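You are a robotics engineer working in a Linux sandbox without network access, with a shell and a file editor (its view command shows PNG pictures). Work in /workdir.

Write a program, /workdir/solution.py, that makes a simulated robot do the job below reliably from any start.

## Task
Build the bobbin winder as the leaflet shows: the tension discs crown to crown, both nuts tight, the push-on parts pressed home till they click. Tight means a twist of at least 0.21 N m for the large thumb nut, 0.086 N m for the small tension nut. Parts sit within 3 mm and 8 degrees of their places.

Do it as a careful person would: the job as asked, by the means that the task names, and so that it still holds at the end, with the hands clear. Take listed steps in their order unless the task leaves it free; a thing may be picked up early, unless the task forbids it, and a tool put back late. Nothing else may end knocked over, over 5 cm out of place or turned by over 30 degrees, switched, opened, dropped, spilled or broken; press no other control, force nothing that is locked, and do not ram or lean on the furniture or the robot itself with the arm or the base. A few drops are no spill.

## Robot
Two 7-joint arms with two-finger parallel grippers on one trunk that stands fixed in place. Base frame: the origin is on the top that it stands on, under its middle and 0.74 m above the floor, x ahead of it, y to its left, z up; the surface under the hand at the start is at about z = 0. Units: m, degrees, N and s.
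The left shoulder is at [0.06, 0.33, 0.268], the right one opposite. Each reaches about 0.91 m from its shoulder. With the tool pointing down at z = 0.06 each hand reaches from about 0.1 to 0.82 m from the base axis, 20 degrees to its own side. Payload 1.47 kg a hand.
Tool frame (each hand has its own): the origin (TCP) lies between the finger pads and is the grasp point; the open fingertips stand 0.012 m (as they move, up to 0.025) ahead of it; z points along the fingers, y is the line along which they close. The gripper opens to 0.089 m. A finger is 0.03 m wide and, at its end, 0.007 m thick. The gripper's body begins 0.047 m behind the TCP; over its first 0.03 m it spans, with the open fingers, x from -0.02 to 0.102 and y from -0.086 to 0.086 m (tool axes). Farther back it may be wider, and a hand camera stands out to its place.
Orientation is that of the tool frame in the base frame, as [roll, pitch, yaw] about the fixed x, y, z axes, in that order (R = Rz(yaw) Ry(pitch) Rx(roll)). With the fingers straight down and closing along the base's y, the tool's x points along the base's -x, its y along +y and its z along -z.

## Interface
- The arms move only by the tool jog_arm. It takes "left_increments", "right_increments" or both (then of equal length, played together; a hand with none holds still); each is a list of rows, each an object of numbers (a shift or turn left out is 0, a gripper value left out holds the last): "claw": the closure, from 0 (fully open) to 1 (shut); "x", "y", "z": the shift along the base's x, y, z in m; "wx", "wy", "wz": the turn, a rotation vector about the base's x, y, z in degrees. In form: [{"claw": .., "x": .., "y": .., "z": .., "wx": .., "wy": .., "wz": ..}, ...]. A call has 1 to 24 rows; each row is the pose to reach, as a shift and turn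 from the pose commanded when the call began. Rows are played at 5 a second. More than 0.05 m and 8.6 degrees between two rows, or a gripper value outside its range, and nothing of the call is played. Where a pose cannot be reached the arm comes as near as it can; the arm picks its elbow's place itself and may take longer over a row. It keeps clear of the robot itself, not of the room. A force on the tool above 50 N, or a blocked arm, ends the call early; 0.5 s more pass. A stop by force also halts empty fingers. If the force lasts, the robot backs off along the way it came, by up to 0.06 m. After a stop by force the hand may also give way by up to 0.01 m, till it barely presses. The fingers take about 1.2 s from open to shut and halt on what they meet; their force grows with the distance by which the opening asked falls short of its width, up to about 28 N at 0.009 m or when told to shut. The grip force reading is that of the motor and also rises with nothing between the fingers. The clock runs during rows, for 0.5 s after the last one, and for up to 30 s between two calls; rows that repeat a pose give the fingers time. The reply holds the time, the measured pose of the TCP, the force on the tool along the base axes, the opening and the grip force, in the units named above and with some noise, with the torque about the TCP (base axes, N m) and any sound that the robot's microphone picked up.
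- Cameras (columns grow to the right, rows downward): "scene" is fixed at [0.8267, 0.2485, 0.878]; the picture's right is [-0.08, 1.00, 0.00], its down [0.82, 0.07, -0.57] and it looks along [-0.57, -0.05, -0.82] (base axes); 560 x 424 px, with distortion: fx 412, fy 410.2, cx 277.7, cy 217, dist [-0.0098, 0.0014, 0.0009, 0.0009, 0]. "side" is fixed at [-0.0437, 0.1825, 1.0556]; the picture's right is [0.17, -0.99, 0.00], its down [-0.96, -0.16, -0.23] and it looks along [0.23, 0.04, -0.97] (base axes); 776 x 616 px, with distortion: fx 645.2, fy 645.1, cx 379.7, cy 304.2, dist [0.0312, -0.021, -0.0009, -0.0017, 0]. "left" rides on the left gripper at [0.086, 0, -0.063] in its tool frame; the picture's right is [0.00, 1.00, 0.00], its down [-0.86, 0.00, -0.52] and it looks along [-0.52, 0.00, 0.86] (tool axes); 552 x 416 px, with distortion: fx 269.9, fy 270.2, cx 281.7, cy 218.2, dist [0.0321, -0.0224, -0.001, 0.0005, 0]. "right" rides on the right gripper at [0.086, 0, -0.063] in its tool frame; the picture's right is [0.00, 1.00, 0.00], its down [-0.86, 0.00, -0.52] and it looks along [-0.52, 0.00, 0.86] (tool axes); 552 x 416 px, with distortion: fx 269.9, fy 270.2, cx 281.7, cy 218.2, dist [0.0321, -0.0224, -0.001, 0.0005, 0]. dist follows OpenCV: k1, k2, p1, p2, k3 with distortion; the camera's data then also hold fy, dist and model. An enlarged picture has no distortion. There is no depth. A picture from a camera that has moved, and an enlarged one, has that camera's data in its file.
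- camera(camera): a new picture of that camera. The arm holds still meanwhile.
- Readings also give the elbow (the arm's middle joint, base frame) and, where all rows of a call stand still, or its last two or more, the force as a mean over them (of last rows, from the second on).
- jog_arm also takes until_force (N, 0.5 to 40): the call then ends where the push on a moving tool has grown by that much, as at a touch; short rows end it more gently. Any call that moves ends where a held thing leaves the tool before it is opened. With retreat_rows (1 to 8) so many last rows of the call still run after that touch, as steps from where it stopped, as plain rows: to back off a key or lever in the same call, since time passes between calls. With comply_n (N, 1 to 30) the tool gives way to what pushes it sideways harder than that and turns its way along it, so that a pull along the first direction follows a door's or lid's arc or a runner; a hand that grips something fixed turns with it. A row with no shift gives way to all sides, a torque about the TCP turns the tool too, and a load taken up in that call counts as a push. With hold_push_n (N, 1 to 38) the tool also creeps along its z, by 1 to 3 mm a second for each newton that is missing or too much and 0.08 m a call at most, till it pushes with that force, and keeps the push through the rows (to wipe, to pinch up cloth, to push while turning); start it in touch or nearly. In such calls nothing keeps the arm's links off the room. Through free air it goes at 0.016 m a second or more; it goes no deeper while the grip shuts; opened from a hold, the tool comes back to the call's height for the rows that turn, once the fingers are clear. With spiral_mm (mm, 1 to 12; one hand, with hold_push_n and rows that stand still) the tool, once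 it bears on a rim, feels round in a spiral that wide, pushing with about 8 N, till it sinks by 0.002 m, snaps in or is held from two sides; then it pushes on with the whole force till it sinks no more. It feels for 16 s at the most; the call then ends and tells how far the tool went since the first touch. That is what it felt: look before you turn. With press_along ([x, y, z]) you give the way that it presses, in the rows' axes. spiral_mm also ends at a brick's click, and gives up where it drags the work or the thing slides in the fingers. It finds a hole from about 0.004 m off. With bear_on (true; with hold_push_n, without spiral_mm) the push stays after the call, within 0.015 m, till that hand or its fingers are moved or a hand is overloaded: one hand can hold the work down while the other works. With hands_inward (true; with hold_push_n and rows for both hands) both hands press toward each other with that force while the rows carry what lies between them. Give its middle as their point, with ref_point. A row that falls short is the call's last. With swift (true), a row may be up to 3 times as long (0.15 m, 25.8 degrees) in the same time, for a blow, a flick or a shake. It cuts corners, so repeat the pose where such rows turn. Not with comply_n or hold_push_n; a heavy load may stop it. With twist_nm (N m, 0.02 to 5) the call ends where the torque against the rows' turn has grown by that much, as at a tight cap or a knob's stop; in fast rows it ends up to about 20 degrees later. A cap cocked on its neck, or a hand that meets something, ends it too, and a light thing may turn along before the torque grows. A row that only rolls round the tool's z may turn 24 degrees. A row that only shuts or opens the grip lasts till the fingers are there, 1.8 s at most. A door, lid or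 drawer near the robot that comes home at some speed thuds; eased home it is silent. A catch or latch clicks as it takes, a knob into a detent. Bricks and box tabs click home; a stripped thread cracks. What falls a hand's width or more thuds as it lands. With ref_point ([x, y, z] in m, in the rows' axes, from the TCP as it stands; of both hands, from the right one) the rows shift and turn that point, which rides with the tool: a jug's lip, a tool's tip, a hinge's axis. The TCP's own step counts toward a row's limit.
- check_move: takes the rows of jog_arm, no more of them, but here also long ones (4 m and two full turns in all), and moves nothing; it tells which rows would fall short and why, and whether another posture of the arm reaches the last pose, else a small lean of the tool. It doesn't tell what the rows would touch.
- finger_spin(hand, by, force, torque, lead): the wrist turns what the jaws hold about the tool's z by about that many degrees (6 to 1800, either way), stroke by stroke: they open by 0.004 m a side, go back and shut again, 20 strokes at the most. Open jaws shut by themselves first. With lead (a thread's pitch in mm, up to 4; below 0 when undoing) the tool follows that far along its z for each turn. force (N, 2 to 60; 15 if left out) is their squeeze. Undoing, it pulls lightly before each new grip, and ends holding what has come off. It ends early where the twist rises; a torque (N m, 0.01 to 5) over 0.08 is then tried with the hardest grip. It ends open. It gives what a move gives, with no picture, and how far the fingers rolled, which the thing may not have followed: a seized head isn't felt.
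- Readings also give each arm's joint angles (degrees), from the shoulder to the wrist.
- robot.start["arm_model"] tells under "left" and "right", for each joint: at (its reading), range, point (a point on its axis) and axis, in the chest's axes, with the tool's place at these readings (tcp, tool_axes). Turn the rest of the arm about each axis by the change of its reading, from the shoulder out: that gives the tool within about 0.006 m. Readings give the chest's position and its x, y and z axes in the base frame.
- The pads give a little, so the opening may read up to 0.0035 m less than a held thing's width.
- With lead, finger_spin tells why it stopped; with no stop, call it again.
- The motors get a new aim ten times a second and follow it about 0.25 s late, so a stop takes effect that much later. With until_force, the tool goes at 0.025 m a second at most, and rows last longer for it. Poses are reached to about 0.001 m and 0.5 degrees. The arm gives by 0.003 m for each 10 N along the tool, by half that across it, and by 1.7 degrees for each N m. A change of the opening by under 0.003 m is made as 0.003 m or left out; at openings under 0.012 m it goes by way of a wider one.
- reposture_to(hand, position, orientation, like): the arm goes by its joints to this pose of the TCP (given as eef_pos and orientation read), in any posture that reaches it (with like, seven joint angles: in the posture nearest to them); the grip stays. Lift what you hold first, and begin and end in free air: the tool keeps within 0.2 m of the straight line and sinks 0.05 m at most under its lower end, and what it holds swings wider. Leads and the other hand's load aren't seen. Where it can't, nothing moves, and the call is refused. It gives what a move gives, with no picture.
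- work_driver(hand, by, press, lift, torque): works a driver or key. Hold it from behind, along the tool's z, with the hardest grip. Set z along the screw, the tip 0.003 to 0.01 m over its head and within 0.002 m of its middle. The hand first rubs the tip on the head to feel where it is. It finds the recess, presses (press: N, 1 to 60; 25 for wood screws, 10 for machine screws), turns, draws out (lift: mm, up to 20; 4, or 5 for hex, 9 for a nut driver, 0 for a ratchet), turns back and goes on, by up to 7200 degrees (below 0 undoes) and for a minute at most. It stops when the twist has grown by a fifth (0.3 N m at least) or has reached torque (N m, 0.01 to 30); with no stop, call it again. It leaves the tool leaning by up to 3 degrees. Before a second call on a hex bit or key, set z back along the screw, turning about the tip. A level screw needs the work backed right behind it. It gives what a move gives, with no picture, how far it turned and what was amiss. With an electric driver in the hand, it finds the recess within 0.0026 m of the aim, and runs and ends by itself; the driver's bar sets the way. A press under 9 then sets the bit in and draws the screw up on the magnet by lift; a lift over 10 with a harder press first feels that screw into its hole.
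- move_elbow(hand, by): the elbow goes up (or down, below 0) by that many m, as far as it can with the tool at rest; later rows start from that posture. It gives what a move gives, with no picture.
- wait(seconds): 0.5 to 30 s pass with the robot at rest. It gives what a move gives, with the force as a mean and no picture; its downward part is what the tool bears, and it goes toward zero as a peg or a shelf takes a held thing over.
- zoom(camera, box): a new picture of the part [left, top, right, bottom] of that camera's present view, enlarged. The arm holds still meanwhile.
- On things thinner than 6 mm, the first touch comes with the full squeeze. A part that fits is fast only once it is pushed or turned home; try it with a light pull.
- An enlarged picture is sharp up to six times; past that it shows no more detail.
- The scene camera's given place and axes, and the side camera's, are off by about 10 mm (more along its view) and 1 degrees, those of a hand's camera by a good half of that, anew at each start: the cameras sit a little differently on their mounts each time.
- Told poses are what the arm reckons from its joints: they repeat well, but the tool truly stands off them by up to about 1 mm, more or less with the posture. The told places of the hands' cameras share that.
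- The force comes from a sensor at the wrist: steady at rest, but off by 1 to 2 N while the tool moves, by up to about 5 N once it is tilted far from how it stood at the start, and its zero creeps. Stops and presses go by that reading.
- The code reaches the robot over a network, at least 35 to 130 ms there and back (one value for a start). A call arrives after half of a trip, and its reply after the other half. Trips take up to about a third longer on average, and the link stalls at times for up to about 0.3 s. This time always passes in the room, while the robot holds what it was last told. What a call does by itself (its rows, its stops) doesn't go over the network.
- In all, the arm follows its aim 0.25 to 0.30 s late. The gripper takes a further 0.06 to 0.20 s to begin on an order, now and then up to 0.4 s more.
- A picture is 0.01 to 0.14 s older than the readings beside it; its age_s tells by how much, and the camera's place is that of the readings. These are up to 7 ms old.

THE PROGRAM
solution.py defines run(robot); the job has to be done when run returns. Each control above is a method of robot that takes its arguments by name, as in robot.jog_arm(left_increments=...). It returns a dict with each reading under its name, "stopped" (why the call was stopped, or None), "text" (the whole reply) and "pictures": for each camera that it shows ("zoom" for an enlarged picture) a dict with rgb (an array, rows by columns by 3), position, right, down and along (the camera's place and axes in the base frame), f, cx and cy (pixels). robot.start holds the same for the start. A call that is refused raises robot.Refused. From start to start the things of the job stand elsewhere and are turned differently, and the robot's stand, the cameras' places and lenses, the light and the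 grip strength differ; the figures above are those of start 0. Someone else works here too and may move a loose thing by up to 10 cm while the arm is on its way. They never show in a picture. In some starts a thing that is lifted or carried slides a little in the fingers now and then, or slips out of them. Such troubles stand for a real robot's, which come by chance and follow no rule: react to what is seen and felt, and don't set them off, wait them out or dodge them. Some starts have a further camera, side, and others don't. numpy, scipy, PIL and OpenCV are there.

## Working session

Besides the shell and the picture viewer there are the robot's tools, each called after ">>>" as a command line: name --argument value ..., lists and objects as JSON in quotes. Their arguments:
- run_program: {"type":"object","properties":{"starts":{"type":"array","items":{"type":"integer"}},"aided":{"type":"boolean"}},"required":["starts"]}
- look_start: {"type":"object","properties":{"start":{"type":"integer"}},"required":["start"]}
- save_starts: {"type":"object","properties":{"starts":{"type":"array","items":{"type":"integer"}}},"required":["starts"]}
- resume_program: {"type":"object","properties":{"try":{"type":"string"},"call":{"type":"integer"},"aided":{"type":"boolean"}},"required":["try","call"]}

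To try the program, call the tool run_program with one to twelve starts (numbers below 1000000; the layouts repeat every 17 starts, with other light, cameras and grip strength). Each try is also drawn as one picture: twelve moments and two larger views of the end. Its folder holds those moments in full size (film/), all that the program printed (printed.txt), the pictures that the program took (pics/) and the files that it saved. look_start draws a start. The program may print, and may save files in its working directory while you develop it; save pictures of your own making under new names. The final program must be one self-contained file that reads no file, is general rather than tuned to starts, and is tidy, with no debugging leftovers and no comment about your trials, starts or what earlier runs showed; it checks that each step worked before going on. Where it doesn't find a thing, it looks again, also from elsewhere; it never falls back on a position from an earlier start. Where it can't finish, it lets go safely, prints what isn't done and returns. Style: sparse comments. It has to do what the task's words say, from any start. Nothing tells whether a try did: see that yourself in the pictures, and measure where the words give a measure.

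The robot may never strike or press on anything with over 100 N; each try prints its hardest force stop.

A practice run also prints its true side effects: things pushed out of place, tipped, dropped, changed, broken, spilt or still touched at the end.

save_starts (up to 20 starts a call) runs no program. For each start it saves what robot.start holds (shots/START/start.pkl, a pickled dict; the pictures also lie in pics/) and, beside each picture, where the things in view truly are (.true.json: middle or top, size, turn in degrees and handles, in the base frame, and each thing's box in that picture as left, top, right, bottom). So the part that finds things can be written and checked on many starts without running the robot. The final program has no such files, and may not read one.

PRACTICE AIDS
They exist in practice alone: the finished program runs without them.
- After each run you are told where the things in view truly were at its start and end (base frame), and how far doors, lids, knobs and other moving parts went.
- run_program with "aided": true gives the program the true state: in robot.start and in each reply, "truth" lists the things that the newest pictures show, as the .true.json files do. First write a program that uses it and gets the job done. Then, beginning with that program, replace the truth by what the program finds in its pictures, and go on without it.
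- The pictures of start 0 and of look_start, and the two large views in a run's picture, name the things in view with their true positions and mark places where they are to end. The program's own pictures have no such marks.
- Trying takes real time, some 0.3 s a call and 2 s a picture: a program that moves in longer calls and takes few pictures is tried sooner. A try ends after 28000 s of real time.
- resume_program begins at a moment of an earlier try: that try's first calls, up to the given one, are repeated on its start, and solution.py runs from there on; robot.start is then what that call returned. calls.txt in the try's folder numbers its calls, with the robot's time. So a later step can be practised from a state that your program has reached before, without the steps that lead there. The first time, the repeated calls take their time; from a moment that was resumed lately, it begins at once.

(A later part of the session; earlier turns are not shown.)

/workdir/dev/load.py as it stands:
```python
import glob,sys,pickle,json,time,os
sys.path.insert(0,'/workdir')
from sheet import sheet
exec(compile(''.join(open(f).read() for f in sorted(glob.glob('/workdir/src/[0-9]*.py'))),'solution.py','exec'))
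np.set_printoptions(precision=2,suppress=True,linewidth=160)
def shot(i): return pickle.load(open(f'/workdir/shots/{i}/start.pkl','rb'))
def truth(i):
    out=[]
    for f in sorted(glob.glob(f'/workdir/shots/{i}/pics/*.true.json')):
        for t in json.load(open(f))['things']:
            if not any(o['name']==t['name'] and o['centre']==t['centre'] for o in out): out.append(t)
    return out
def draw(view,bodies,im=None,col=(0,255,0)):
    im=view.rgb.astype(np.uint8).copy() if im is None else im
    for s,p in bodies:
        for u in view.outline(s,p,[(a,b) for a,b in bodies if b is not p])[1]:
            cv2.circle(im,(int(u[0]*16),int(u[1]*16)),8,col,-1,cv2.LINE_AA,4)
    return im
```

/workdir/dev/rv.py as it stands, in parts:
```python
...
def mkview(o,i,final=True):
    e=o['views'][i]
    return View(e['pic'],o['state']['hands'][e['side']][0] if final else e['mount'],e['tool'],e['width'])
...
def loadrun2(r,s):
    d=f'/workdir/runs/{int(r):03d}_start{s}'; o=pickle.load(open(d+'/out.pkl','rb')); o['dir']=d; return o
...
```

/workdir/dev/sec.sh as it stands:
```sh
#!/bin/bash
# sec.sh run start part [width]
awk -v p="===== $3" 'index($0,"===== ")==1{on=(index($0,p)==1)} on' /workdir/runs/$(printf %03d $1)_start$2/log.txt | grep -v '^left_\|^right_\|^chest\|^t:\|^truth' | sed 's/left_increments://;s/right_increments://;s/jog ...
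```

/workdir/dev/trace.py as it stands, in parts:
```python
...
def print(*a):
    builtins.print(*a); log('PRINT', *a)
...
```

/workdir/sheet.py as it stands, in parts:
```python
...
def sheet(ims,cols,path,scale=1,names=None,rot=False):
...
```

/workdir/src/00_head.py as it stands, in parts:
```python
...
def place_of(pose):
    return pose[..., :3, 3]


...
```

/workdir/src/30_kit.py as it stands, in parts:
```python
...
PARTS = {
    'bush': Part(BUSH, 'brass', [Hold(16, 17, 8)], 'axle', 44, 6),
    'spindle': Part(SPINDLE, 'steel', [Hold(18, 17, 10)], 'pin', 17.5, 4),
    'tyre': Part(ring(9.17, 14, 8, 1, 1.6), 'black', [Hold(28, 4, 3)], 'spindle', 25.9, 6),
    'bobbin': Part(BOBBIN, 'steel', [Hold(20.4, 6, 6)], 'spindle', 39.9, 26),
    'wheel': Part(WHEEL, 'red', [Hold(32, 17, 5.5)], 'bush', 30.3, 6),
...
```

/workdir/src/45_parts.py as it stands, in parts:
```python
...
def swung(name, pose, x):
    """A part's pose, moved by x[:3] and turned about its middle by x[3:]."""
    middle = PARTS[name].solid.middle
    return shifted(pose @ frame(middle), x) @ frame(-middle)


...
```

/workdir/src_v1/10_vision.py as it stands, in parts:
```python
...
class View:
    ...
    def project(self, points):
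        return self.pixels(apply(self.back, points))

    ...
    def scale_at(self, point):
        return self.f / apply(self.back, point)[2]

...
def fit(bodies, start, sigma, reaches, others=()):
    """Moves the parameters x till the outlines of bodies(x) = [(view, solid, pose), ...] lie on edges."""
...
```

View /workdir/v/a.png

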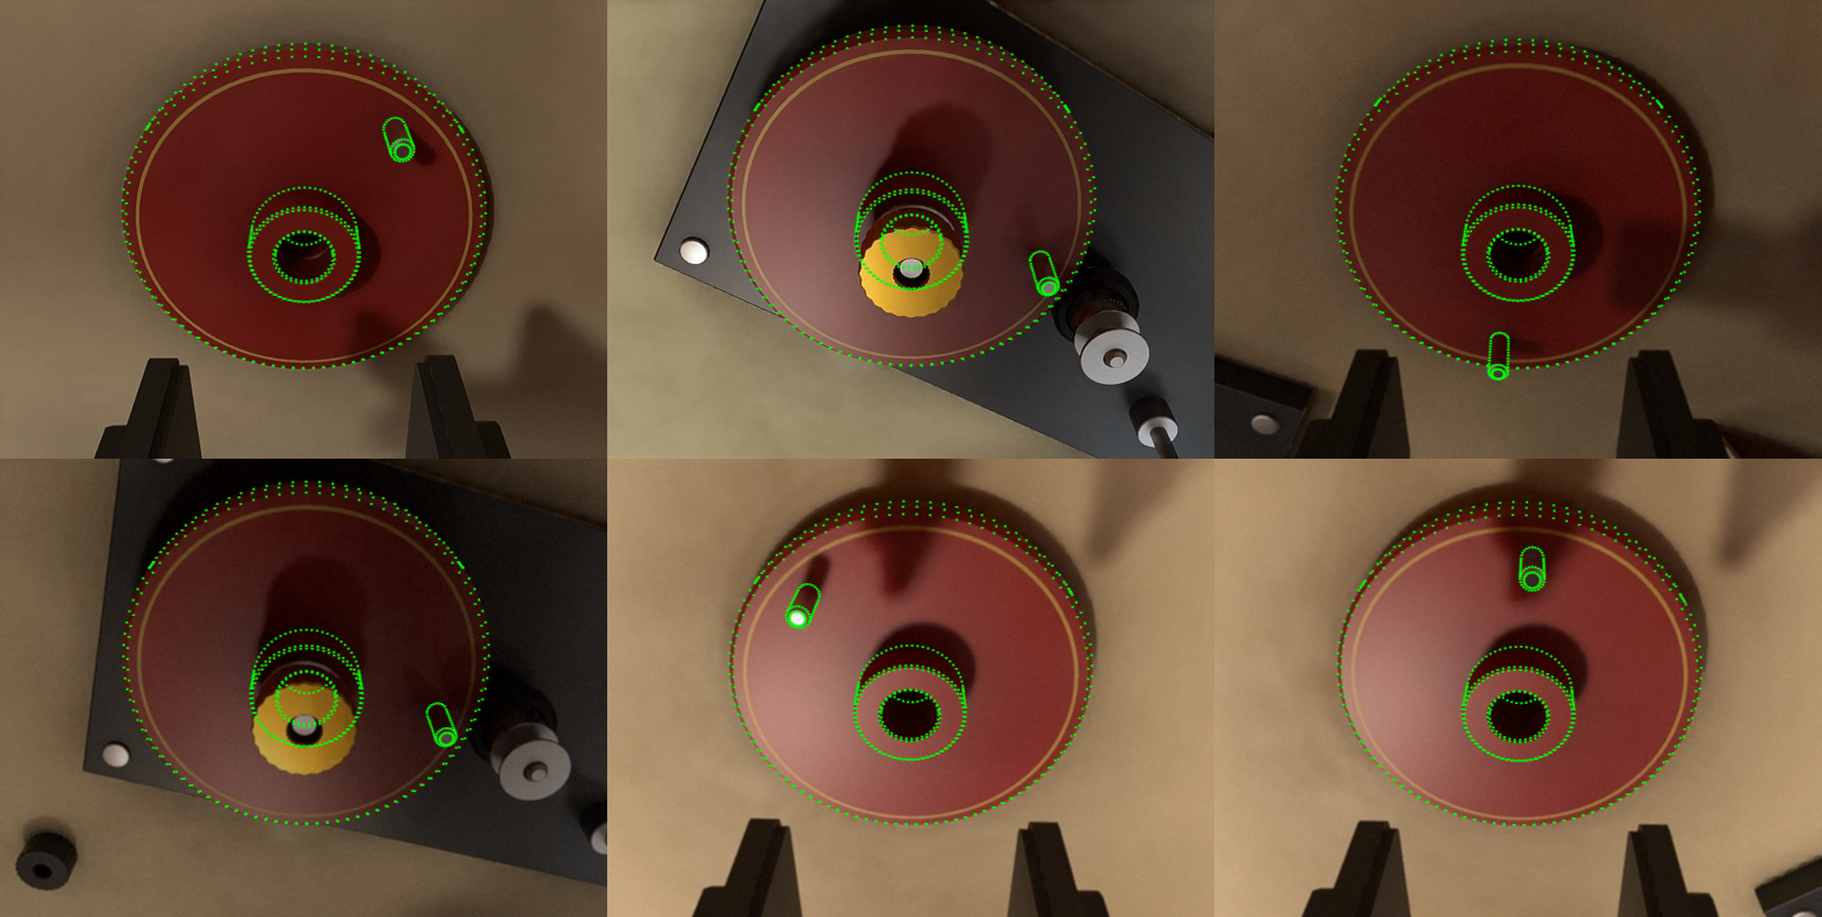

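```bash
cd /workdir && dev/sec.sh 17 3 wheel 220 | grep -v ' wait \| view ' | head -75
```

```text
===== wheel 261.8 22.554248239
 [265.0] reposture_to hand:left like:[-10, -9, 0, 149, 0, 40, -145] -> [415.9 395. 104.1] w28.0 F [-0.6 -0.4 0.4] dq 2.0 | 
 [266.6] jog 2r:claw=0.52 -> [415.7 394.6 103.9] w43.0 F [-0.4 -0.3 0.3] | 
 seen [416. 395. 6.] [('wheel', 399, 0.82, 0, [416.7, 393.6, 5.5])]
 crank 350.4883478692404 (0.5338871175519483, 56.55678257556023)
PICK wheel left cost 2.5 lean 0 off [ 1.01 -1.1 0.01] [ -0. -0. 136.95] grip [ 0. 0. 36.35]
 [271.6] reposture_to hand:left like:[-10, -9, 0, 149, 0, 40, -92] -> [417. 393.5 104.6] w43.0 F [-0.2 0.2 0.1] dq 2.0 | 
 [272.6] jog 2r:claw=0.52 -> [416.9 393.5 104.3] w43.0 F [-0.2 0.1 0. ] | 
 seen [417. 394. 6.] [('wheel', 427, 0.86, 0, [416.7, 393.6, 5.5])]
 crank 346.705647818261 (0.3671460360705863, 59.33185608623121)
PICK wheel left cost 2.2 lean 0 off [ 0.03 -0.09 0. ] [ 0. 0. -3.58] grip [ 0. 0. 36.35]
 [275.0] jog 2r:x=0.03 y=-0.10 z=-49.29 wx=0.00 wy=0.00 wz=-3.58 -> [416.7 393.1 54.7] w43.0 F [-0.4 -0.1 0. ] | 
 [276.4] jog 4r:z=-15.70 until_force:4 -> [416.7 393.3 39.1] w43.0 F [-0.4 -0.3 0.2] | 
 [277.6] jog 3r:z=-3.00 until_force:3 -> [416.7 393.5 36.5] w43.0 F [-0.2 -0.3 0.2] | 
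 [279.2] jog 3r:claw=1.00 -> [416.6 393.4 36.4] w30.4 F [-0.6 -0.3 0.8] | 
GRIP wheel rest firm [ 0.2 -0.07 -0.29 0.05 -0.18 0.18] 0.78 free [ 0.26 -0.06 -0.44 0.03 -0.1 0.42] 0.79
 truth-est (tool axes) drive wheel [ 0.51 -0.41 -1.89] 0 0
 [281.3] jog 2r:z=6.00 -> [417. 393.1 41.1] w30.4 F [-0.4 -0.5 -2.6] | 
 [282.3] jog 2r:z=62.00 -> [416.3 393.3 105.5] w26.2 F [-0.4 -0.1 -0.2] | 
 [283.0] reposture_to hand:left like:[13, -31, 0, 167, 0, 44, -149] -> [416.4 393.2 104.7] w0.0 F [-0.1 -0.2 0.1] dq 53.0 stopped (left hand): the held thing left the tool; the commanded pose is now the measured | 
PRINT MISHAP 283.0 the wheel slipped out of the fingers
 [284.7] jog 2r:claw=0.52 -> [416.3 393.2 104.5] w42.3 F [-0.3 -0.1 0. ] | 
 [286.3] reposture_to hand:left like:[-1, -20, 0, 133, 0, 67, -76] -> [431.7 336.3 253.2] w42.3 F [ 0. -0.6 0.5] dq 0.0 | 
 [288.0] jog 2r:claw=0.00 -> [431.7 336.4 252.9] w88.9 F [-0.3 0.1 0.2] | 
 seen [423. 400. 8.] [('wheel', 266, 0.77, 0, [418.2, 392.8, 5.5])]
 seen [204. 502. 8.] []
 [293.3] reposture_to hand:left like:[-10, -8, 0, 149, 0, 40, -25] -> [418.4 393.1 104.6] w88.9 F [-0.1 0.2 0. ] dq 1.0 | 
 [295.1] jog 2r:claw=0.52 -> [418.2 393.1 104.5] w42.3 F [-0.3 0.1 0.1] | 
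 seen [418. 393. 6.] [('wheel', 401, 0.82, 0, [418.3, 392.3, 5.5])]
 crank 343.2846954590993 (0.5066316948495615, 59.33185608623121)
PICK wheel left cost 2.4 lean 0 off [ 0.11 -0.67 0.01] [ -0. 0.01 -54.16] grip [ 0. 0. 36.35]
 [299.2] reposture_to hand:left like:[-10, -8, 0, 149, 0, 40, -17] -> [418.5 391.8 104.5] w42.3 F [-0.2 0.2 -0.1] dq 2.0 | 
 [300.2] jog 2r:claw=0.52 -> [418.6 391.9 104.4] w42.3 F [-0.3 0.1 -0.2] | 
 seen [418. 392. 6.] [('wheel', 393, 0.81, 0, [418.0, 392.2, 5.5])]
 crank 343.7175708560223 (0.41996904862654133, 59.33185608623121)
PICK wheel left cost 2.1 lean 0 off [-0.28 -0.05 -0. ] [-0. -0. 0.92] grip [-0. 0. 36.35]
 [302.5] jog 2r:x=-0.28 y=-0.05 z=-49.30 wx=-0.00 wy=-0.00 wz=0.92 -> [417.8 392.6 54.9] w42.3 F [ 0. -0.3 0. ] | 
 [303.9] jog 4r:z=-15.70 until_force:4 -> [418.1 391.8 39.3] w42.3 F [-0.4 0.2 0.2] | 
 [305.1] jog 3r:z=-3.00 until_force:3 -> [417.9 392.1 35.6] w42.3 F [-1.1 0.1 -0.2] | 
 [306.8] jog 3r:claw=1.00 -> [418. 392.1 35.9] w31.5 F [-1.1 -0.2 0.1] | 
GRIP wheel rest firm [ 0.31 -0.03 -0.37 0.13 -0.14 -0.27] 0.85 free [ 0.38 -0.03 -0.51 0.17 -0.07 -0.29] 0.87
 truth-est (tool axes) drive wheel [ 0.93 -0.04 -1.99] 0 0
 [308.9] jog 2r:z=6.00 -> [417.3 391.9 41.7] w31.5 F [-0.3 -0.4 -2.8] | 
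 [309.9] jog 2r:z=62.00 -> [417. 391.6 104.5] w31.5 F [-0.1 -0.6 -3. ] | 
 [311.8] reposture_to hand:left like:[13, -31, 0, 167, 0, 44, -67] -> [314. 270.1 105.6] w31.5 F [-0.4 -0.2 -3. ] dq 1.0 | 
GRIP wheel firm [ 0.08 -0.01 -0.15 -0.14 0.07 0.33] 0.91 free [ 0.04 -0.01 -0.05 -0.17 0.03 0.34] 0.92
 truth-est (tool axes) drive wheel [-0.04 -0.56 -1.83] 0 0
HOME wheel [0. 0.] 0.00 0
HOME wide [-0.31 -0.1 -0.04]
 [314.4] jog 1r:x=0.52 y=0.68 z=-21.98 wx=0.10 wy=-0.13 wz=-0.34 -> [314.2 270.8 83.9] w31.5 F [ 0.1 -0.3 -2.1] | 
 ease h 30.59 off [ 0.11 -0.36] F [0. 0. 0.] drift [0. 0.] rot [-0.11 -0.11 -0.15] w 31.5 
 [315.3] jog 2r:x=0.18 y=0.05 z=-2.00 -> [314.1 271. 81.5] w31.5 F [-0.3 -0.1 -2.6] | 
 ease h 28.19 off [-0.16 -0.47] F [-0.4 0.2 -0.5] drift [0.18 0.05] rot [-0.01 -0.09 -0.15] w 31.5 
 [316.3] jog 2r:x=0.19 y=-0.05 z=-2.00 -> [315.1 271.2 79.8] w31.5 F [-0.3 0.1 -2.7] | 
 ease h 26.49 off [-0.3 0.54] F [-0.4 0.4 -0.6] drift [ 0.36 -0. ] rot [-0.11 -0.11 -0.15] w 31.5 
 [317.3] jog 2r:x=-0.32 y=-0.10 z=-2.00 -> [314.4 270.5 77.9] w31.5 F [-0.5 0. -2.7] | 
 ease h 24.59 off [ 0.34 -0.17] F [-0.6 0.3 -0.6] drift [ 0.04 -0.1 ] rot [-0.01 -0.09 -0.15] w 31.5 
 [318.5] jog 2r:x=0.01 y=0.21 z=-2.00 -> [314.6 271.4 75.4] w31.5 F [-1.3 -0.3 -1.6] | 
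 ease h 22.09 off [-0.55 -0.03] F [-1.4 0. 0.5] drift [0.06 0.1 ] rot [-0.03 0.01 -0.15] w 31.5 
 [319.4] jog 2r:x=-0.24 y=-0.25 z=-2.00 wx=0.00 wy=0.02 wz=0.00 -> [314.7 270.9 75. ] w31.5 F [0.1 0.3 1.3] | 
 ease h 21.69 off [-0.07 0.19] F [0. 0.6 3.4] drift [-0.1 -0.17] rot [ 0.01 -0.19 -0.15] w 31.5 stuck
 [320.4] jog 2r:x=-1.23 y=0.31 z=-1.50 wx=0.05 wy=0.21 wz=0.00 -> [314.1 270.7 73.9] w31.5 F [1.2 0.2 2.6] | 
 ease h 20.59 off [ 0.19 -0.33] F [1.1 0.5 4.7] drift [-0.19 -0.13] rot [-0.08 -0.31 -0.15] w 31.5 
 [321.4] jog 2r:x=0.69 y=0.06 z=-2.00 wx=-0.02 wy=-0.07 wz=-0.00 -> [314.2 270.5 72.6] w31.5 F [-1.2 0.5 5.5] | 
 ease h 19.29 off [ 0.34 -0.37] F [-1.3 0.8 7.6] drift [0.1 0.02] rot [-0.01 -0.09 -0.15] w 31.5 
 [322.4] jog 2r:x=-0.49 y=0.39 z=-2.00 wx=0.02 wy=0.10 wz=0.00 -> [314.3 270.5 71.9] w31.5 F [-1.2 -1.2 6.8] | 
 ease h 18.60 off [ 0.46 -0.18] F [-1.3 -0.9 8.9] drift [0.13 0.29] rot [-0.19 -0.22 -0.15] w 31.5 
 [323.3] jog 2r:x=-0.29 y=0.17 z=-2.00 wx=0.01 wy=0.04 wz=0.00 -> [314.6 270.7 71.1] w31.5 F [-1.7 -2.5 10.4] | 
 ease h 17.79 off [0.14 0.03] F [-1.8 -2.2 12.5] drift [0.07 0.41] rot [-0.01 -0.09 -0.25] w 31.5 
 [324.3] jog 2r:x=-0.87 y=-0.04 z=-2.00 wx=0.03 wy=0.12 wz=0.00 -> [314.7 270.7 69.5] w31.5 F [-1. -0.4 10.9] | 
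 ease h 16.19 off [0.07 0.18] F [-1.1 -0.1 13. ] drift [-0.16 0.21] rot [ 0.1 -0.18 -0.15] w 31.5 
 [325.3] jog 2r:x=-0.31 y=0.04 z=-2.00 wx=0.00 wy=0.02 wz=0.00 -> [315. 271. 68.9] w31.5 F [-1.6 -1. 15. ] | 
 ease h 15.59 off [-0.08 0.32] F [-1.7 -0.7 17.1] drift [-0.39 0.24] rot [-0.14 0.09 -0.25] w 31.5 stuck
 [326.3] jog 2r:x=-1.68 y=0.20 z=-1.50 wx=0.03 wy=0.26 wz=-3.00 -> [314.8 271.1 67.3] w31.5 F [ 2. -0.9 12.6] | 
 ease h 14.00 off [-0.12 0.16] F [ 1.9 -0.6 14.7] drift [-0.75 0.12] rot [-0.22 -0.02 -2.85] w 31.5 
```

```bash
cd /workdir && for s in 0 1 2 3; do echo "--- $s"; grep -E '^(=====|PICK|GRIP.*SLID|HOME|EASED|TWISTS|PRESSED|CHECK|PRINT|LOOSE|REARR)|REFUSED|finger_spin' runs/017_start$s/log.txt | awk '/===== knob/{exit} {print}' | sed 's/  */ /g' | cut -c1-190 | grep -v '^PICK\|^HOME\|^CHECK' ; done
```

```text
--- 0
LOOSE {'lower disc': 67, 'tyre': 124, 'stopper': 100, 'spring': 31, 'washer': 53, 'spool pin': 112, 'guide post': 64, 'upper disc': 56, 'spool': 171, 'felt': 108, 'knob': 67, 'bush': 87, 'sp
===== bush 113.7 15.037697678
PRINT MISHAP 128.8 the bush slipped out of the fingers
EASED bush h -0.48 entry 38 lift 0.0 snaps 0
===== spindle 172.8 18.799585447
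EASED spindle h 0.04 entry 13.5 lift 0.0 snaps 0
===== tyre 204.8 20.075396486
EASED tyre h -0.30 entry 19.9 lift 0.0 snaps 1
===== bobbin 249.5 21.980146832
EASED bobbin h -0.37 entry 13.899999999999999 lift 0.0 snaps 0
===== wheel 284.1 23.149871576
EASED wheel h -1.04 entry 24.3 lift 0.0 snaps 0
===== washer 343.9 28.064297363
EASED washer h 1.91 entry 13.7 lift 2.0 snaps 0
===== large nut 375.5 29.472251958
EASED large nut h 6.87 entry 11.299999999999997 lift 0.0 snaps 0
 [472.4] finger_spin hand:right by:1800 force:15 torque:0.273 lead:1.25 -> [378.6 214.7 78. ] w40.8 F [-0.5 0.3 0.1] | fingers rolled: 1000.0 / strokes: 7
 [534.8] finger_spin hand:right by:1800 force:15 torque:0.273 lead:1.25 -> [378.9 215.4 75.5] w40.8 F [-1.1 0.5 0. ] | fingers rolled: 900.0 / strokes: 6
 [577.6] finger_spin hand:right by:1800 force:15 torque:0.273 lead:1.25 -> [378.6 215.1 74.3] w40.8 F [-0.5 0.4 -0.2] the twist at the wrist rose to the torque asked for | fingers rolled: 23
TWISTS large nut [ 0. 0.28 0.27 0.24 0.19 0.14 0.16 0.1 0.08 0.02 -0.01 0.21 0.35] over seat 0.1
--- 1
LOOSE {'lower disc': 67, 'stopper': 92, 'tyre': 117, 'spring': 64, 'spool pin': 117, 'washer': 57, 'upper disc': 55, 'felt': 99, 'large nut': 55, 'spool': 164, 'bobbin': 40, 'bush': 68, 'sma
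===== bush 120.4 15.053515067
EASED bush h -0.48 entry 38 lift 0.0 snaps 0
===== spindle 156.5 16.194085069
EASED spindle h -0.31 entry 13.5 lift 0.0 snaps 0
===== tyre 192.2 17.493448906
EASED tyre h -2.96 entry 19.9 lift 0.0 snaps 0
PRESSED tyre h -0.63 snaps 1
===== bobbin 267.9 19.716857947
EASED bobbin h -0.50 entry 13.899999999999999 lift 0.0 snaps 0
===== wheel 305.6 20.947889734
EASED wheel h 0.03 entry 24.3 lift 0.0 snaps 0
===== washer 349.0 25.668622339
GRIP washer SLID firm [-0.9 0.02 -0.04 -0.09 -5.17 -0. ] 0.40 free [ 3.68 0.07 -4.25 0.02 -7.26 -0.01] 0.85
EASED washer h 5.40 entry 13.7 lift 6.0 snaps 0
===== large nut 387.5 28.110955876
EASED large nut h 7.08 entry 11.299999999999997 lift 0.0 snaps 0
 [478.3] finger_spin hand:left by:1800 force:15 torque:0.273 lead:1.25 -> [379.1 215.6 77. ] w41.6 F [-0.2 0.5 0.8] | fingers rolled: 1020.0 / strokes: 7
 [539.9] finger_spin hand:left by:1800 force:15 torque:0.273 lead:1.25 -> [378.5 215. 73.6] w41.6 F [-0.2 0.5 0.9] | fingers rolled: 900.0 / strokes: 6
 [574.9] finger_spin hand:left by:1800 force:15 torque:0.273 lead:1.25 -> [377.9 215.4 73.4] w40.8 F [ 0. -0.1 0.5] the twist at the wrist rose to the torque asked for | fingers rolled: 232.
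TWISTS large nut [0. 0.3 0.26 0.17 0.18 0.14 0.17 0.13 0.05 0.06 0.01 0.21 0.34] over seat -0.6
--- 2
LOOSE {'lower disc': 69, 'tyre': 127, 'stopper': 98, 'spring': 63, 'washer': 62, 'guide post': 71, 'spool pin': 124, 'upper disc': 55, 'felt': 103, 'bush': 88, 'small nut': 92, 'knob': 47, '
===== bush 131.8 17.896211565
GRIP bush SLID firm [-0.39 -0.34 0.03 0.04 -0.96 0.01] 0.57 free [-1.44 -0.41 1.16 0.1 -0.13 0.01] 0.79
EASED bush h -0.84 entry 38 lift 0.0 snaps 0
===== spindle 172.7 19.771206473
PRINT MISHAP 182.0 the fingers missed the spindle
EASED spindle h 0.61 entry 13.5 lift 0.0 snaps 0
===== tyre 222.9 24.859204645
EASED tyre h -2.94 entry 19.9 lift 0.0 snaps 0
PRESSED tyre h -0.84 snaps 1
===== bobbin 288.1 26.699303393
EASED bobbin h 0.50 entry 13.899999999999999 lift 0.0 snaps 0
===== wheel 321.2 28.4589562
PRINT MISHAP 345.5 the wheel slipped out of the fingers
EASED wheel h 0.15 entry 24.3 lift 0.0 snaps 0
===== washer 414.2 40.620272352
GRIP washer SLID firm [-0.62 -0.08 -0.02 -0.08 2.86 -0.03] 0.48 free [ 3.81 0.06 -3.2 0.11 2.69 0.03] 0.87
EASED washer h 6.24 entry 13.7 lift 6.0 snaps 0
===== large nut 452.4 43.275723583
EASED large nut h 7.58 entry 11.299999999999997 lift 0.0 snaps 0
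 [548.1] finger_spin hand:right by:1800 force:15 torque:0.273 lead:1.25 -> [378.5 215.7 76.3] w42.1 F [-0.2 -0.5 0.2] | fingers rolled: 1120.0 / strokes: 7
 [611.0] finger_spin hand:right by:1800 force:15 torque:0.273 lead:1.25 -> [378.1 215.3 72.6] w40.8 F [-0.1 -0.4 0. ] | fingers rolled: 900.0 / strokes: 6
 [637.4] finger_spin hand:right by:1800 force:15 torque:0.273 lead:1.25 -> [378.6 215.6 72. ] w41.1 F [-0.4 0. 0. ] the twist at the wrist rose to the torque asked for | fingers rolled: 154.
TWISTS large nut [0. 0.35] over seat -1.7
--- 3
LOOSE {'lower disc': 61, 'tyre': 121, 'stopper': 90, 'spool': 171, 'spring': 68, 'spool pin': 125, 'washer': 70, 'guide post': 104, 'felt': 98, 'upper disc': 62, 'bush': 103, 'spindle': 102,
===== bush 110.2 15.745935706
EASED bush h 0.08 entry 38 lift 0.0 snaps 0
===== spindle 144.8 17.078530926
GRIP spindle SLID firm [-0.04 -0.09 0.02 0.3 -0.67 0.02] 0.45 free [-0.15 -0.01 2.43 0.01 0.04 0. ] 0.72
EASED spindle h -0.29 entry 13.5 lift 0.0 snaps 0
===== tyre 179.4 19.08548968
EASED tyre h -0.22 entry 19.9 lift 0.0 snaps 1
===== bobbin 220.9 21.229357007
EASED bobbin h -0.02 entry 13.899999999999999 lift 0.0 snaps 0
===== wheel 261.8 22.554248239
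PRINT MISHAP 283.0 the wheel slipped out of the fingers
EASED wheel h -0.51 entry 24.3 lift 0.0 snaps 0
===== washer 340.2 32.260997935
EASED washer h 1.84 entry 13.7 lift 2.0 snaps 0
===== large nut 371.4 33.668328764
EASED large nut h 7.36 entry 11.299999999999997 lift 0.0 snaps 0
 [457.6] finger_spin hand:left by:1800 force:15 torque:0.273 lead:1.25 -> [314.5 269.8 77.5] w42.0 F [-0.5 -0.1 0.2] | fingers rolled: 990.0 / strokes: 7
 [520.1] finger_spin hand:left by:1800 force:15 torque:0.273 lead:1.25 -> [314.6 269.9 74.6] w41.3 F [-0.5 -0.4 0.2] | fingers rolled: 900.0 / strokes: 6
 [555.0] finger_spin hand:left by:1800 force:15 torque:0.273 lead:1.25 -> [314.4 269.7 73.4] w40.9 F [-0.7 -0.2 0.5] the twist at the wrist rose to the torque asked for | fingers rolled: 258
TWISTS large nut [0. 0.3 0.25 0.17 0.21 0.16 0.17 0.12 0.04 0.01 0.14 0.26 0.33] over seat -0.1
```

```bash
cd /workdir && for a in "1 washer" "2 washer" "3 spindle" "2 bush" "2 spindle" "0 bush"; do echo "--- $a"; dev/sec.sh 17 $a 200 | grep -E 'PICK|GRIP|truth-est|HOME|EASED|CHECK|MISHAP|claw=1.00|seen|stopped|z=6' | head -24; done; dev/sec.sh 17 2 wheel 200 | grep -v ' wait \| view ' | sed -n '10,22p'
```

```text
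--- 1 washer
 seen [169. 57. 21.] [('washer', 69, 0.71, 3, [166.1, 57.3, 15.9]), ('upper disc', 44, 0.68, 3, [166.3, 57.6, 14.5]), ('lower disc', 28, 0.8, 4, [162.9, 58.2, 11.0])]
PICK washer left cost 4.5 lean 0 off [-3.42 0.41 -5.26] [-0.81 -2.71 0. ] grip [ 0. 0. 22.39]
 seen [166. 57. 16.] [('washer', 71, 0.71, 3, [166.3, 57.4, 15.8]), ('upper disc', 31, 0.57, 7, [166.6, 56.7, 15.7]), ('lower disc', 28, 0.8, 4, [163.5, 58.2, 11.0])]
PICK washer left cost 4.8 lean 3 off [ 0.23 0.03 -0.11] [0.02 0.03 0. ] grip [ 0. 0. 23.89]
 [362.4] jog 6r:z=-5.63 until_force:3 -> [165.3 57. 37.4] w36.0 F [-0.3 -0.1 0.5] stopped in row 6 (left hand): the force on the tool changed by as much as was asked; the c | 
 [365.0] jog 3r:claw=1.00 -> [165.3 57.7 38.6] w24.4 F [ 0.1 -0.1 1.1] | 
GRIP washer rest firm [-1.44 -0.2 -0.02 0.03 2.45 -0. ] 0.45 free [-0.26 -0.17 -1.08 0.06 4.11 0. ] 0.50
 truth-est (tool axes) flat washer [ 2.94 -0.38 -5.04] 0 3
 [367.4] jog 2r:z=6.00 -> [165.2 58.2 43.9] w24.4 F [ 0.1 -0.1 0.9] | 
 [368.5] jog 2r:z=62.17 -> [164.6 57.7 106.3] w24.4 F [ 0.1 -0.2 0.7] | 
GRIP washer SLID firm [-0.9 0.02 -0.04 -0.09 -5.17 -0. ] 0.40 free [ 3.68 0.07 -4.25 0.02 -7.26 -0.01] 0.85
 truth-est (tool axes) flat washer [ 5.02 -0.46 -5.21] 5 0
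GRIP washer firm [ 0.18 0.05 -0.04 -0.04 0.5 -0.02] 0.85 free [ 0.09 0. -0.07 -0.03 0.11 -0.03] 0.85
 truth-est (tool axes) flat washer [ 1.29 0.59 -1.88] 2 0
HOME washer [-0.17 0.65] 0.80 55
EASED washer h 5.40 entry 13.7 lift 6.0 snaps 0
CHECK washer [ 0.06 0.51 -0.53 -0.39 -0.18 0. ] 0.82
--- 2 washer
 seen [169. 56. 21.] [('washer', 75, 0.74, 1, [169.5, 60.4, 16.0]), ('upper disc', 48, 0.71, 4, [169.5, 60.7, 14.8]), ('lower disc', 27, 0.74, 3, [169.6, 61.3, 15.4])]
PICK washer left cost 4.6 lean 0 off [ 0.72 4.77 -5.25] [ 0.36 0.69 -0. ] grip [ 0. 0. 22.39]
 seen [169. 60. 16.] [('washer', 77, 0.75, 1, [169.4, 60.2, 15.9]), ('upper disc', 43, 0.67, 4, [169.4, 60.5, 14.7]), ('lower disc', 26, 0.74, 3, [169.4, 60.9, 15.5])]
PICK washer left cost 4.6 lean 1 off [-0.06 -0.25 -0.09] [ 0.2 -0.29 -0. ] grip [ 0. 0. 23.47]
 [427.6] jog 6r:z=-5.60 until_force:3 -> [169.6 60. 36.5] w35.6 F [-0.2 0.1 0.2] stopped in row 6 (left hand): the force on the tool changed by as much as was asked; the c | 
 [430.1] jog 3r:claw=1.00 -> [169.6 60. 37.3] w24.7 F [-0.3 0.1 -0.2] | 
GRIP washer rest firm [-2.52 -0.14 -0.04 -0.09 -3.1 -0.02] 0.52 free [-0.8 -0.34 -1.52 -0.09 -2.54 -0.01] 0.69
 truth-est (tool axes) flat washer [ 3.17 -0.39 -5.17] 0 1
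 [432.2] jog 2r:z=6.00 -> [169.9 59.8 43.1] w24.7 F [ 0. 0.2 -0.5] | 
 [433.4] jog 2r:z=62.72 -> [169.7 59.8 106.6] w24.7 F [-0.4 0.1 -0.6] | 
GRIP washer SLID firm [-0.62 -0.08 -0.02 -0.08 2.86 -0.03] 0.48 free [ 3.81 0.06 -3.2 0.11 2.69 0.03] 0.87
 truth-est (tool axes) flat washer [ 6.05 0.76 -5.67] 4 0
GRIP washer firm [ 0.13 -0.13 -0.05 0.04 -0.86 -0. ] 0.86 free [-0.07 -0. 0.06 0.06 -0.05 0. ] 0.85
 truth-est (tool axes) flat washer [ 1.91 0.2 -2.27] 1 0
HOME washer [-0.42 0.78] 0.77 55
EASED washer h 6.24 entry 13.7 lift 6.0 snaps 0
CHECK washer [-0.26 0.63 0.85 -0.23 -0.46 0. ] 0.82
--- 3 spindle
 seen [444. 256. 11.] [('spindle', 106, 0.74, 0, [444.5, 254.6, 11.2])]
PICK spindle left cost 1.7 lean 0 off [ 0.51 -0.86 -0. ] [-0. 0. 0.] grip [ 0. 0. 32.3]
 [156.8] jog 3r:claw=1.00 -> [445.3 254.5 32.4] w17.5 F [-1. -0.5 -0.1] | 
GRIP spindle rest firm [-0. 0.02 0. 0.04 -0.01 -0.01] 0.76 free [-0.01 0.01 0.01 0.06 -0.01 -0.02] 0.76
 truth-est (tool axes) bobbin spindle [-0.66 0.68 -0.05] 0 0
 [158.9] jog 2r:z=6.00 -> [445. 254.4 38.9] w17.5 F [-0.5 -0.4 -0.6] | 
 [159.8] jog 2r:z=62.00 -> [444.5 254.5 100.3] w17.5 F [-0.7 -0.4 -0.7] | 
GRIP spindle SLID firm [-0.04 -0.09 0.02 0.3 -0.67 0.02] 0.45 free [-0.15 -0.01 2.43 0.01 0.04 0. ] 0.72
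 truth-est (tool axes) bobbin spindle [-0.34 -0.12 1.65] 0 0
GRIP spindle firm [ 0.01 0.01 -0. -0.07 -0.02 -0. ] 0.73 free [ 0.03 0.02 -0.02 -0.08 -0.03 -0.01] 0.73
 truth-est (tool axes) bobbin spindle [ 0.11 -0.01 0.32] 0 0
HOME spindle [-0.07 -0.36] 0.96 123
EASED spindle h -0.29 entry 13.5 lift 0.0 snaps 0
CHECK spindle [-0.28 -0.18 0.11 -0.18 0.04 0. ] 0.81
--- 2 bush
 seen [324. 274. 12.] [('bush', 83, 0.85, 0, [323.1, 274.0, 12.2])]
PICK bush left cost 3.8 lean 0 off [-0.31 -0.13 -0. ] [ 0. 0. -0.] grip [-0. 0. 34.29]
 [144.4] jog 3r:claw=1.00 -> [323.2 273.9 34.4] w16.1 F [ 0. -0.1 0.1] | 
GRIP bush rest firm [ 0.48 0.28 0.01 -0.18 -0.39 -0.02] 0.73 free [ 0.43 0.28 0.06 -0.26 -0.32 -0.02] 0.68
 truth-est (tool axes) axle bush [ 0.44 -0.56 0.15] 0 0
 [146.5] jog 2r:z=6.00 -> [323.3 273.9 40.5] w16.1 F [ 0. -0.1 -0.4] | 
 [147.5] jog 2r:z=62.00 -> [323. 273.9 102.5] w16.1 F [ 0.2 0.2 -0.1] | 
GRIP bush SLID firm [-0.39 -0.34 0.03 0.04 -0.96 0.01] 0.57 free [-1.44 -0.41 1.16 0.1 -0.13 0.01] 0.79
 truth-est (tool axes) axle bush [-0.88 -0.49 0.33] 1 0
GRIP bush firm [-0. -0. 0.01 0.03 0.06 -0.01] 0.81 free [ 0.01 -0. -0. 0.06 0.02 -0.02] 0.81
 truth-est (tool axes) axle bush [ 1.05 -0.02 -1.02] 1 0
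HOME bush [-0.81 0.79] 0.87 176
 [160.2] jog 8r:x=0.04 y=0.13 z=-31.06 until_force:4 -> [378.4 215.5 73.1] w16.1 F [ 0.2 -0.1 -0.1] stopped in row 5 (left hand): the force on the tool changed by as much as was asked; the c | 
EASED bush h -0.84 entry 38 lift 0.0 snaps 0
 [171.6] jog 2r:z=67.06 -> [377.4 215.2 119.9] w23.9 F [ 0.2 -0.4 -0.2] | 
CHECK bush [-0.58 -0.41 -0.02 -0.58 -0.86 -0. ] 0.80
--- 2 spindle
 seen [394. 308. 11.] [('spindle', 72, 0.6, 0, [396.0, 307.4, 11.2])]
PICK spindle left cost 4.5 lean 0 off [ 2.48 -0.35 -0. ] [ 0. 0. -0.] grip [ 0. 0. 32.3]
 [181.2] jog 9r:z=-33.90 until_force:4 -> [396.2 307.3 36.7] w28.9 F [0.2 0.3 0.5] stopped in row 9 (left hand): the force on the tool changed by as much as was asked; the c | 
PRINT MISHAP 182.0 the fingers missed the spindle
 [184.2] jog 2r:z=62.93 -> [395.5 307.4 99.4] w36.9 F [ 0. 0.2 -0.5] | 
 seen [401. 298. 8.] [('spindle', 52, 0.51, 0, [395.9, 306.9, 11.2])]
 seen [464. 568. 8.] []
 seen [318. 228. 20.] []
 seen [386. 162. 20.] [('spool pin', 24, 0.47, 95, [416.6, 169.4, 19.7])]
 seen [340. 191. 20.] []
 seen [325. 244. 20.] [('tyre', 24, 0.45, 96, [321.9, 245.5, 26.2]), ('spring', 22, 0.51, 90, [315.4, 233.8, 18.3])]
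 seen [325. 195. 20.] [('guide post', 29, 0.48, 180, [322.5, 171.6, 30.6])]
 seen [335. 237. 20.] [('spring', 21, 0.49, 90, [329.6, 247.6, 18.3])]
 seen [378. 148. 20.] [('spool pin', 23, 0.46, 95, [405.1, 158.2, 19.7])]
 seen [370. 177. 20.] [('spool pin', 21, 0.45, 95, [407.8, 171.0, 19.7])]
 seen [396. 307. 11.] [('spindle', 73, 0.6, 0, [396.0, 307.5, 11.2])]
PICK spindle left cost 3.7 lean 0 off [ 0.08 0.54 -0. ] [ 0. 0. -0.] grip [-0. -0. 32.3]
 [203.8] jog 3r:claw=1.00 -> [392.2 310.1 32.2] w18.7 F [-7.3 6.2 4.8] | 
GRIP spindle rest firm [-0.14 -0.4 0.11 0.56 0.41 -0.02] 0.64 free [-0.89 -0.47 0.66 0.72 0.35 -0.02] 0.65
 truth-est (tool axes) bobbin spindle [-0.72 -0.94 0. ] 0 1
 [205.9] jog 2r:z=6.00 -> [392.1 310.1 32.3] w18.7 F [ -2.1 6.3 -10.8] | 
 [206.9] jog 2r:z=62.00 -> [395.6 307.2 100.4] w17.7 F [ 0.3 -0.2 -0.8] | 
GRIP spindle firm [ 0.1 0.28 0.09 0.05 -0.35 -0.02] 0.73 free [ 0.29 0.27 0.19 -0.05 0.4 -0.01] 0.73
 truth-est (tool axes) bobbin spindle [-0.26 0.11 -0. ] 0 0
--- 0 bush
 seen [319. 433. 12.] [('bush', 94, 0.92, 0, [319.8, 433.3, 12.2])]
PICK bush left cost 2.2 lean 0 off [ 0.38 0.08 -0. ] [-0. -0. 0.] grip [ 0. 0. 34.29]
 [125.3] jog 3r:claw=1.00 -> [320.6 433.3 33.9] w15.6 F [-0.1 -0.1 0.6] | 
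GRIP bush rest firm [-0.14 -0.11 0.08 -0.15 -0.55 -0.01] 0.76 free [-0.5 -0.12 0.43 -0.15 -0.35 -0. ] 0.75
 truth-est (tool axes) axle bush [-0.39 -0.56 0.15] 0 0
 [127.5] jog 2r:z=6.00 -> [320.4 433.3 40.2] w15.6 F [-0.2 0.4 -0.1] | 
 [128.8] jog 2r:z=62.00 -> [320.4 433.2 102.7] w0.0 F [0.2 0.5 0.3] stopped in row 2 (left hand): the held thing left the tool; the commanded pose is now the | 
PRINT MISHAP 128.8 the bush slipped out of the fingers
 seen [327. 429. 8.] [('bush', 86, 0.86, 0, [321.0, 434.4, 12.1])]
 seen [572. 443. 8.] [('tyre', 24, 0.45, 90, [585.9, 440.3, 14.0])]
 seen [297. 222. 8.] []
 seen [318. 256. 20.] []
 seen [321. 434. 12.] [('bush', 91, 0.89, 0, [320.4, 433.9, 12.2])]
PICK bush left cost 2.2 lean 0 off [-0.63 -0.39 -0. ] [-0. -0. 0.] grip [ 0. 0. 34.29]
 [148.5] jog 3r:claw=1.00 -> [320.9 433.6 33.9] w15.6 F [0.2 0.2 0.3] | 
GRIP bush rest firm [ 0.01 -0.12 0.07 0.25 -0.73 0.02] 0.72 free [-0.46 -0.13 0.56 0.32 -0.44 0.02] 0.72
 truth-est (tool axes) axle bush [0.01 0.06 0.15] 0 0
 [150.7] jog 2r:z=6.00 -> [320.7 433.8 40.6] w15.6 F [-0.1 0.6 -0.2] | 
 [151.8] jog 2r:z=62.00 -> [320.5 433.5 102.9] w15.6 F [ 0.1 0.2 -0.1] | 
GRIP bush firm [-0.07 -0.02 0.08 0.12 0.06 0.02] 0.68 free [ 0.02 -0.02 -0.03 0.13 -0.06 0.02] 0.67
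 truth-est (tool axes) axle bush [-0.66 0.36 0.18] 1 0
HOME bush [ 0.42 -0.32] 0.93 176
EASED bush h -0.48 entry 38 lift 0.0 snaps 0
 [171.8] jog 2r:z=66.49 -> [377.5 215.6 118.6] w23.5 F [0.2 0.6 0.3] | 
 crank 39.406873502655145 (0.3929152404455151, 59.33185608623121)
PICK wheel left cost 1.8 lean 0 off [ 0.15 -0.22 0. ] [0. 0. 0.61] grip [ 0. 0. 36.35]
 [335.8] jog 2r:x=0.15 y=-0.22 z=-49.30 wx=0.00 wy=0.00 wz=0.61 -> [461.9 488.2 54.9] w42.9 F [ 0. 0.5 -0.2] | 
 [337.2] jog 4r:z=-15.70 until_force:4 -> [461.9 488.8 39.2] w42.9 F [ 0. 0.2 -0.1] | 
 [338.4] jog 3r:z=-3.00 until_force:3 -> [462. 488.8 36.9] w42.9 F [ 0. 0.2 -0.2] | 
 [340.2] jog 3r:claw=1.00 -> [461.8 488.7 36.7] w31.2 F [-0.1 0.1 -0.4] | 
GRIP wheel rest firm [ 0.21 -0.15 -0.12 0.08 -0.16 0.16] 0.69 free [ 0.23 -0.15 -0.17 0.07 -0.13 0.2 ] 0.69
 truth-est (tool axes) drive wheel [ 1.02 -0.22 -1.9 ] 0 0
 [342.3] jog 2r:z=6.00 -> [462. 488.4 41.5] w31.2 F [ 0. 0.1 -3.1] | 
 [343.5] jog 2r:z=62.00 -> [461.8 488.7 104.3] w31.2 F [ 0.1 0.5 -2.8] | 
 [345.5] reposture_to hand:left like:[20, -13, 0, 153, 0, 40, -150] -> [458.7 377.2 107.8] w0.0 F [ 0.3 -4.1 -0.1] dq 89.0 stopped (left hand): the held thing left the tool; the commanded pose is now 
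PRINT MISHAP 345.5 the wheel slipped out of the fingers
 [347.3] jog 2r:claw=0.52 -> [458.1 382.4 107.8] w43.2 F [-0.1 0.1 -0.3] | 
```

```bash
cd /workdir/dev && cat > t_w.py <<'EOF'
from rv import *
ims=[]
for s in range(4):
    o=loadrun2(17,s)
    for i,e in enumerate(o['views']):
        if e['tag']=='washer' and e['fn'] in ('inspect','measure_grip') and s in (0,3):
            v=mkview(o,i)
            P=e['loose']['washer'] if e['fn']=='inspect' else v.tool@e['grip']
            S=PARTS['washer'].solid
            x=fit(lambda x:[(v,S,swung('washer',P,x))],np.zeros(6),[3,3,0.05 if e['fn']=='inspect' else 3,1,1,1],[2,1.2,.7,.4,.3])
            print(s,i,e['fn'],x,place_of(P))
            c=v.project(place_of(P)).astype(int); r=int(15*v.scale_at(place_of(P)))
            im=draw(v,[(S,swung('washer',P,x))])
            ims+=[cv2.resize(a[max(c[1]-r,0):c[1]+r,max(c[0]-r,0):c[0]+r],(440,440),interpolation=cv2.INTER_CUBIC) for a in (v.rgb.astype(np.uint8),im)]
sheet(ims[:2]+ims[4:8]+ims[10:12],4,'/workdir/v/a.png',1)
EOF
python3 t_w.py
```

```text
0 96 inspect [-0.35  0.11  0.   -0.07 -0.35 -0.  ] [170.2   56.44  20.  ]
0 97 measure_grip [-0.12 -0.1   0.3  -0.02 -0.22  0.  ] [169.83  56.58  20.  ]
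0 98 measure_grip [-0.2  -0.05  0.17 -0.12  0.31  0.  ] [379.23 215.81  84.22]
3 95 inspect [ 0.18  0.87  0.    0.15 -0.    0.  ] [279.64   9.73  20.  ]
3 96 measure_grip [-0.25  0.01  0.15  0.22 -0.19  0.  ] [279.9   10.12  20.  ]
3 97 measure_grip [ 0.11  0.04 -0.12 -0.08 -0.01 -0.  ] [314.02 269.62  83.51]
```

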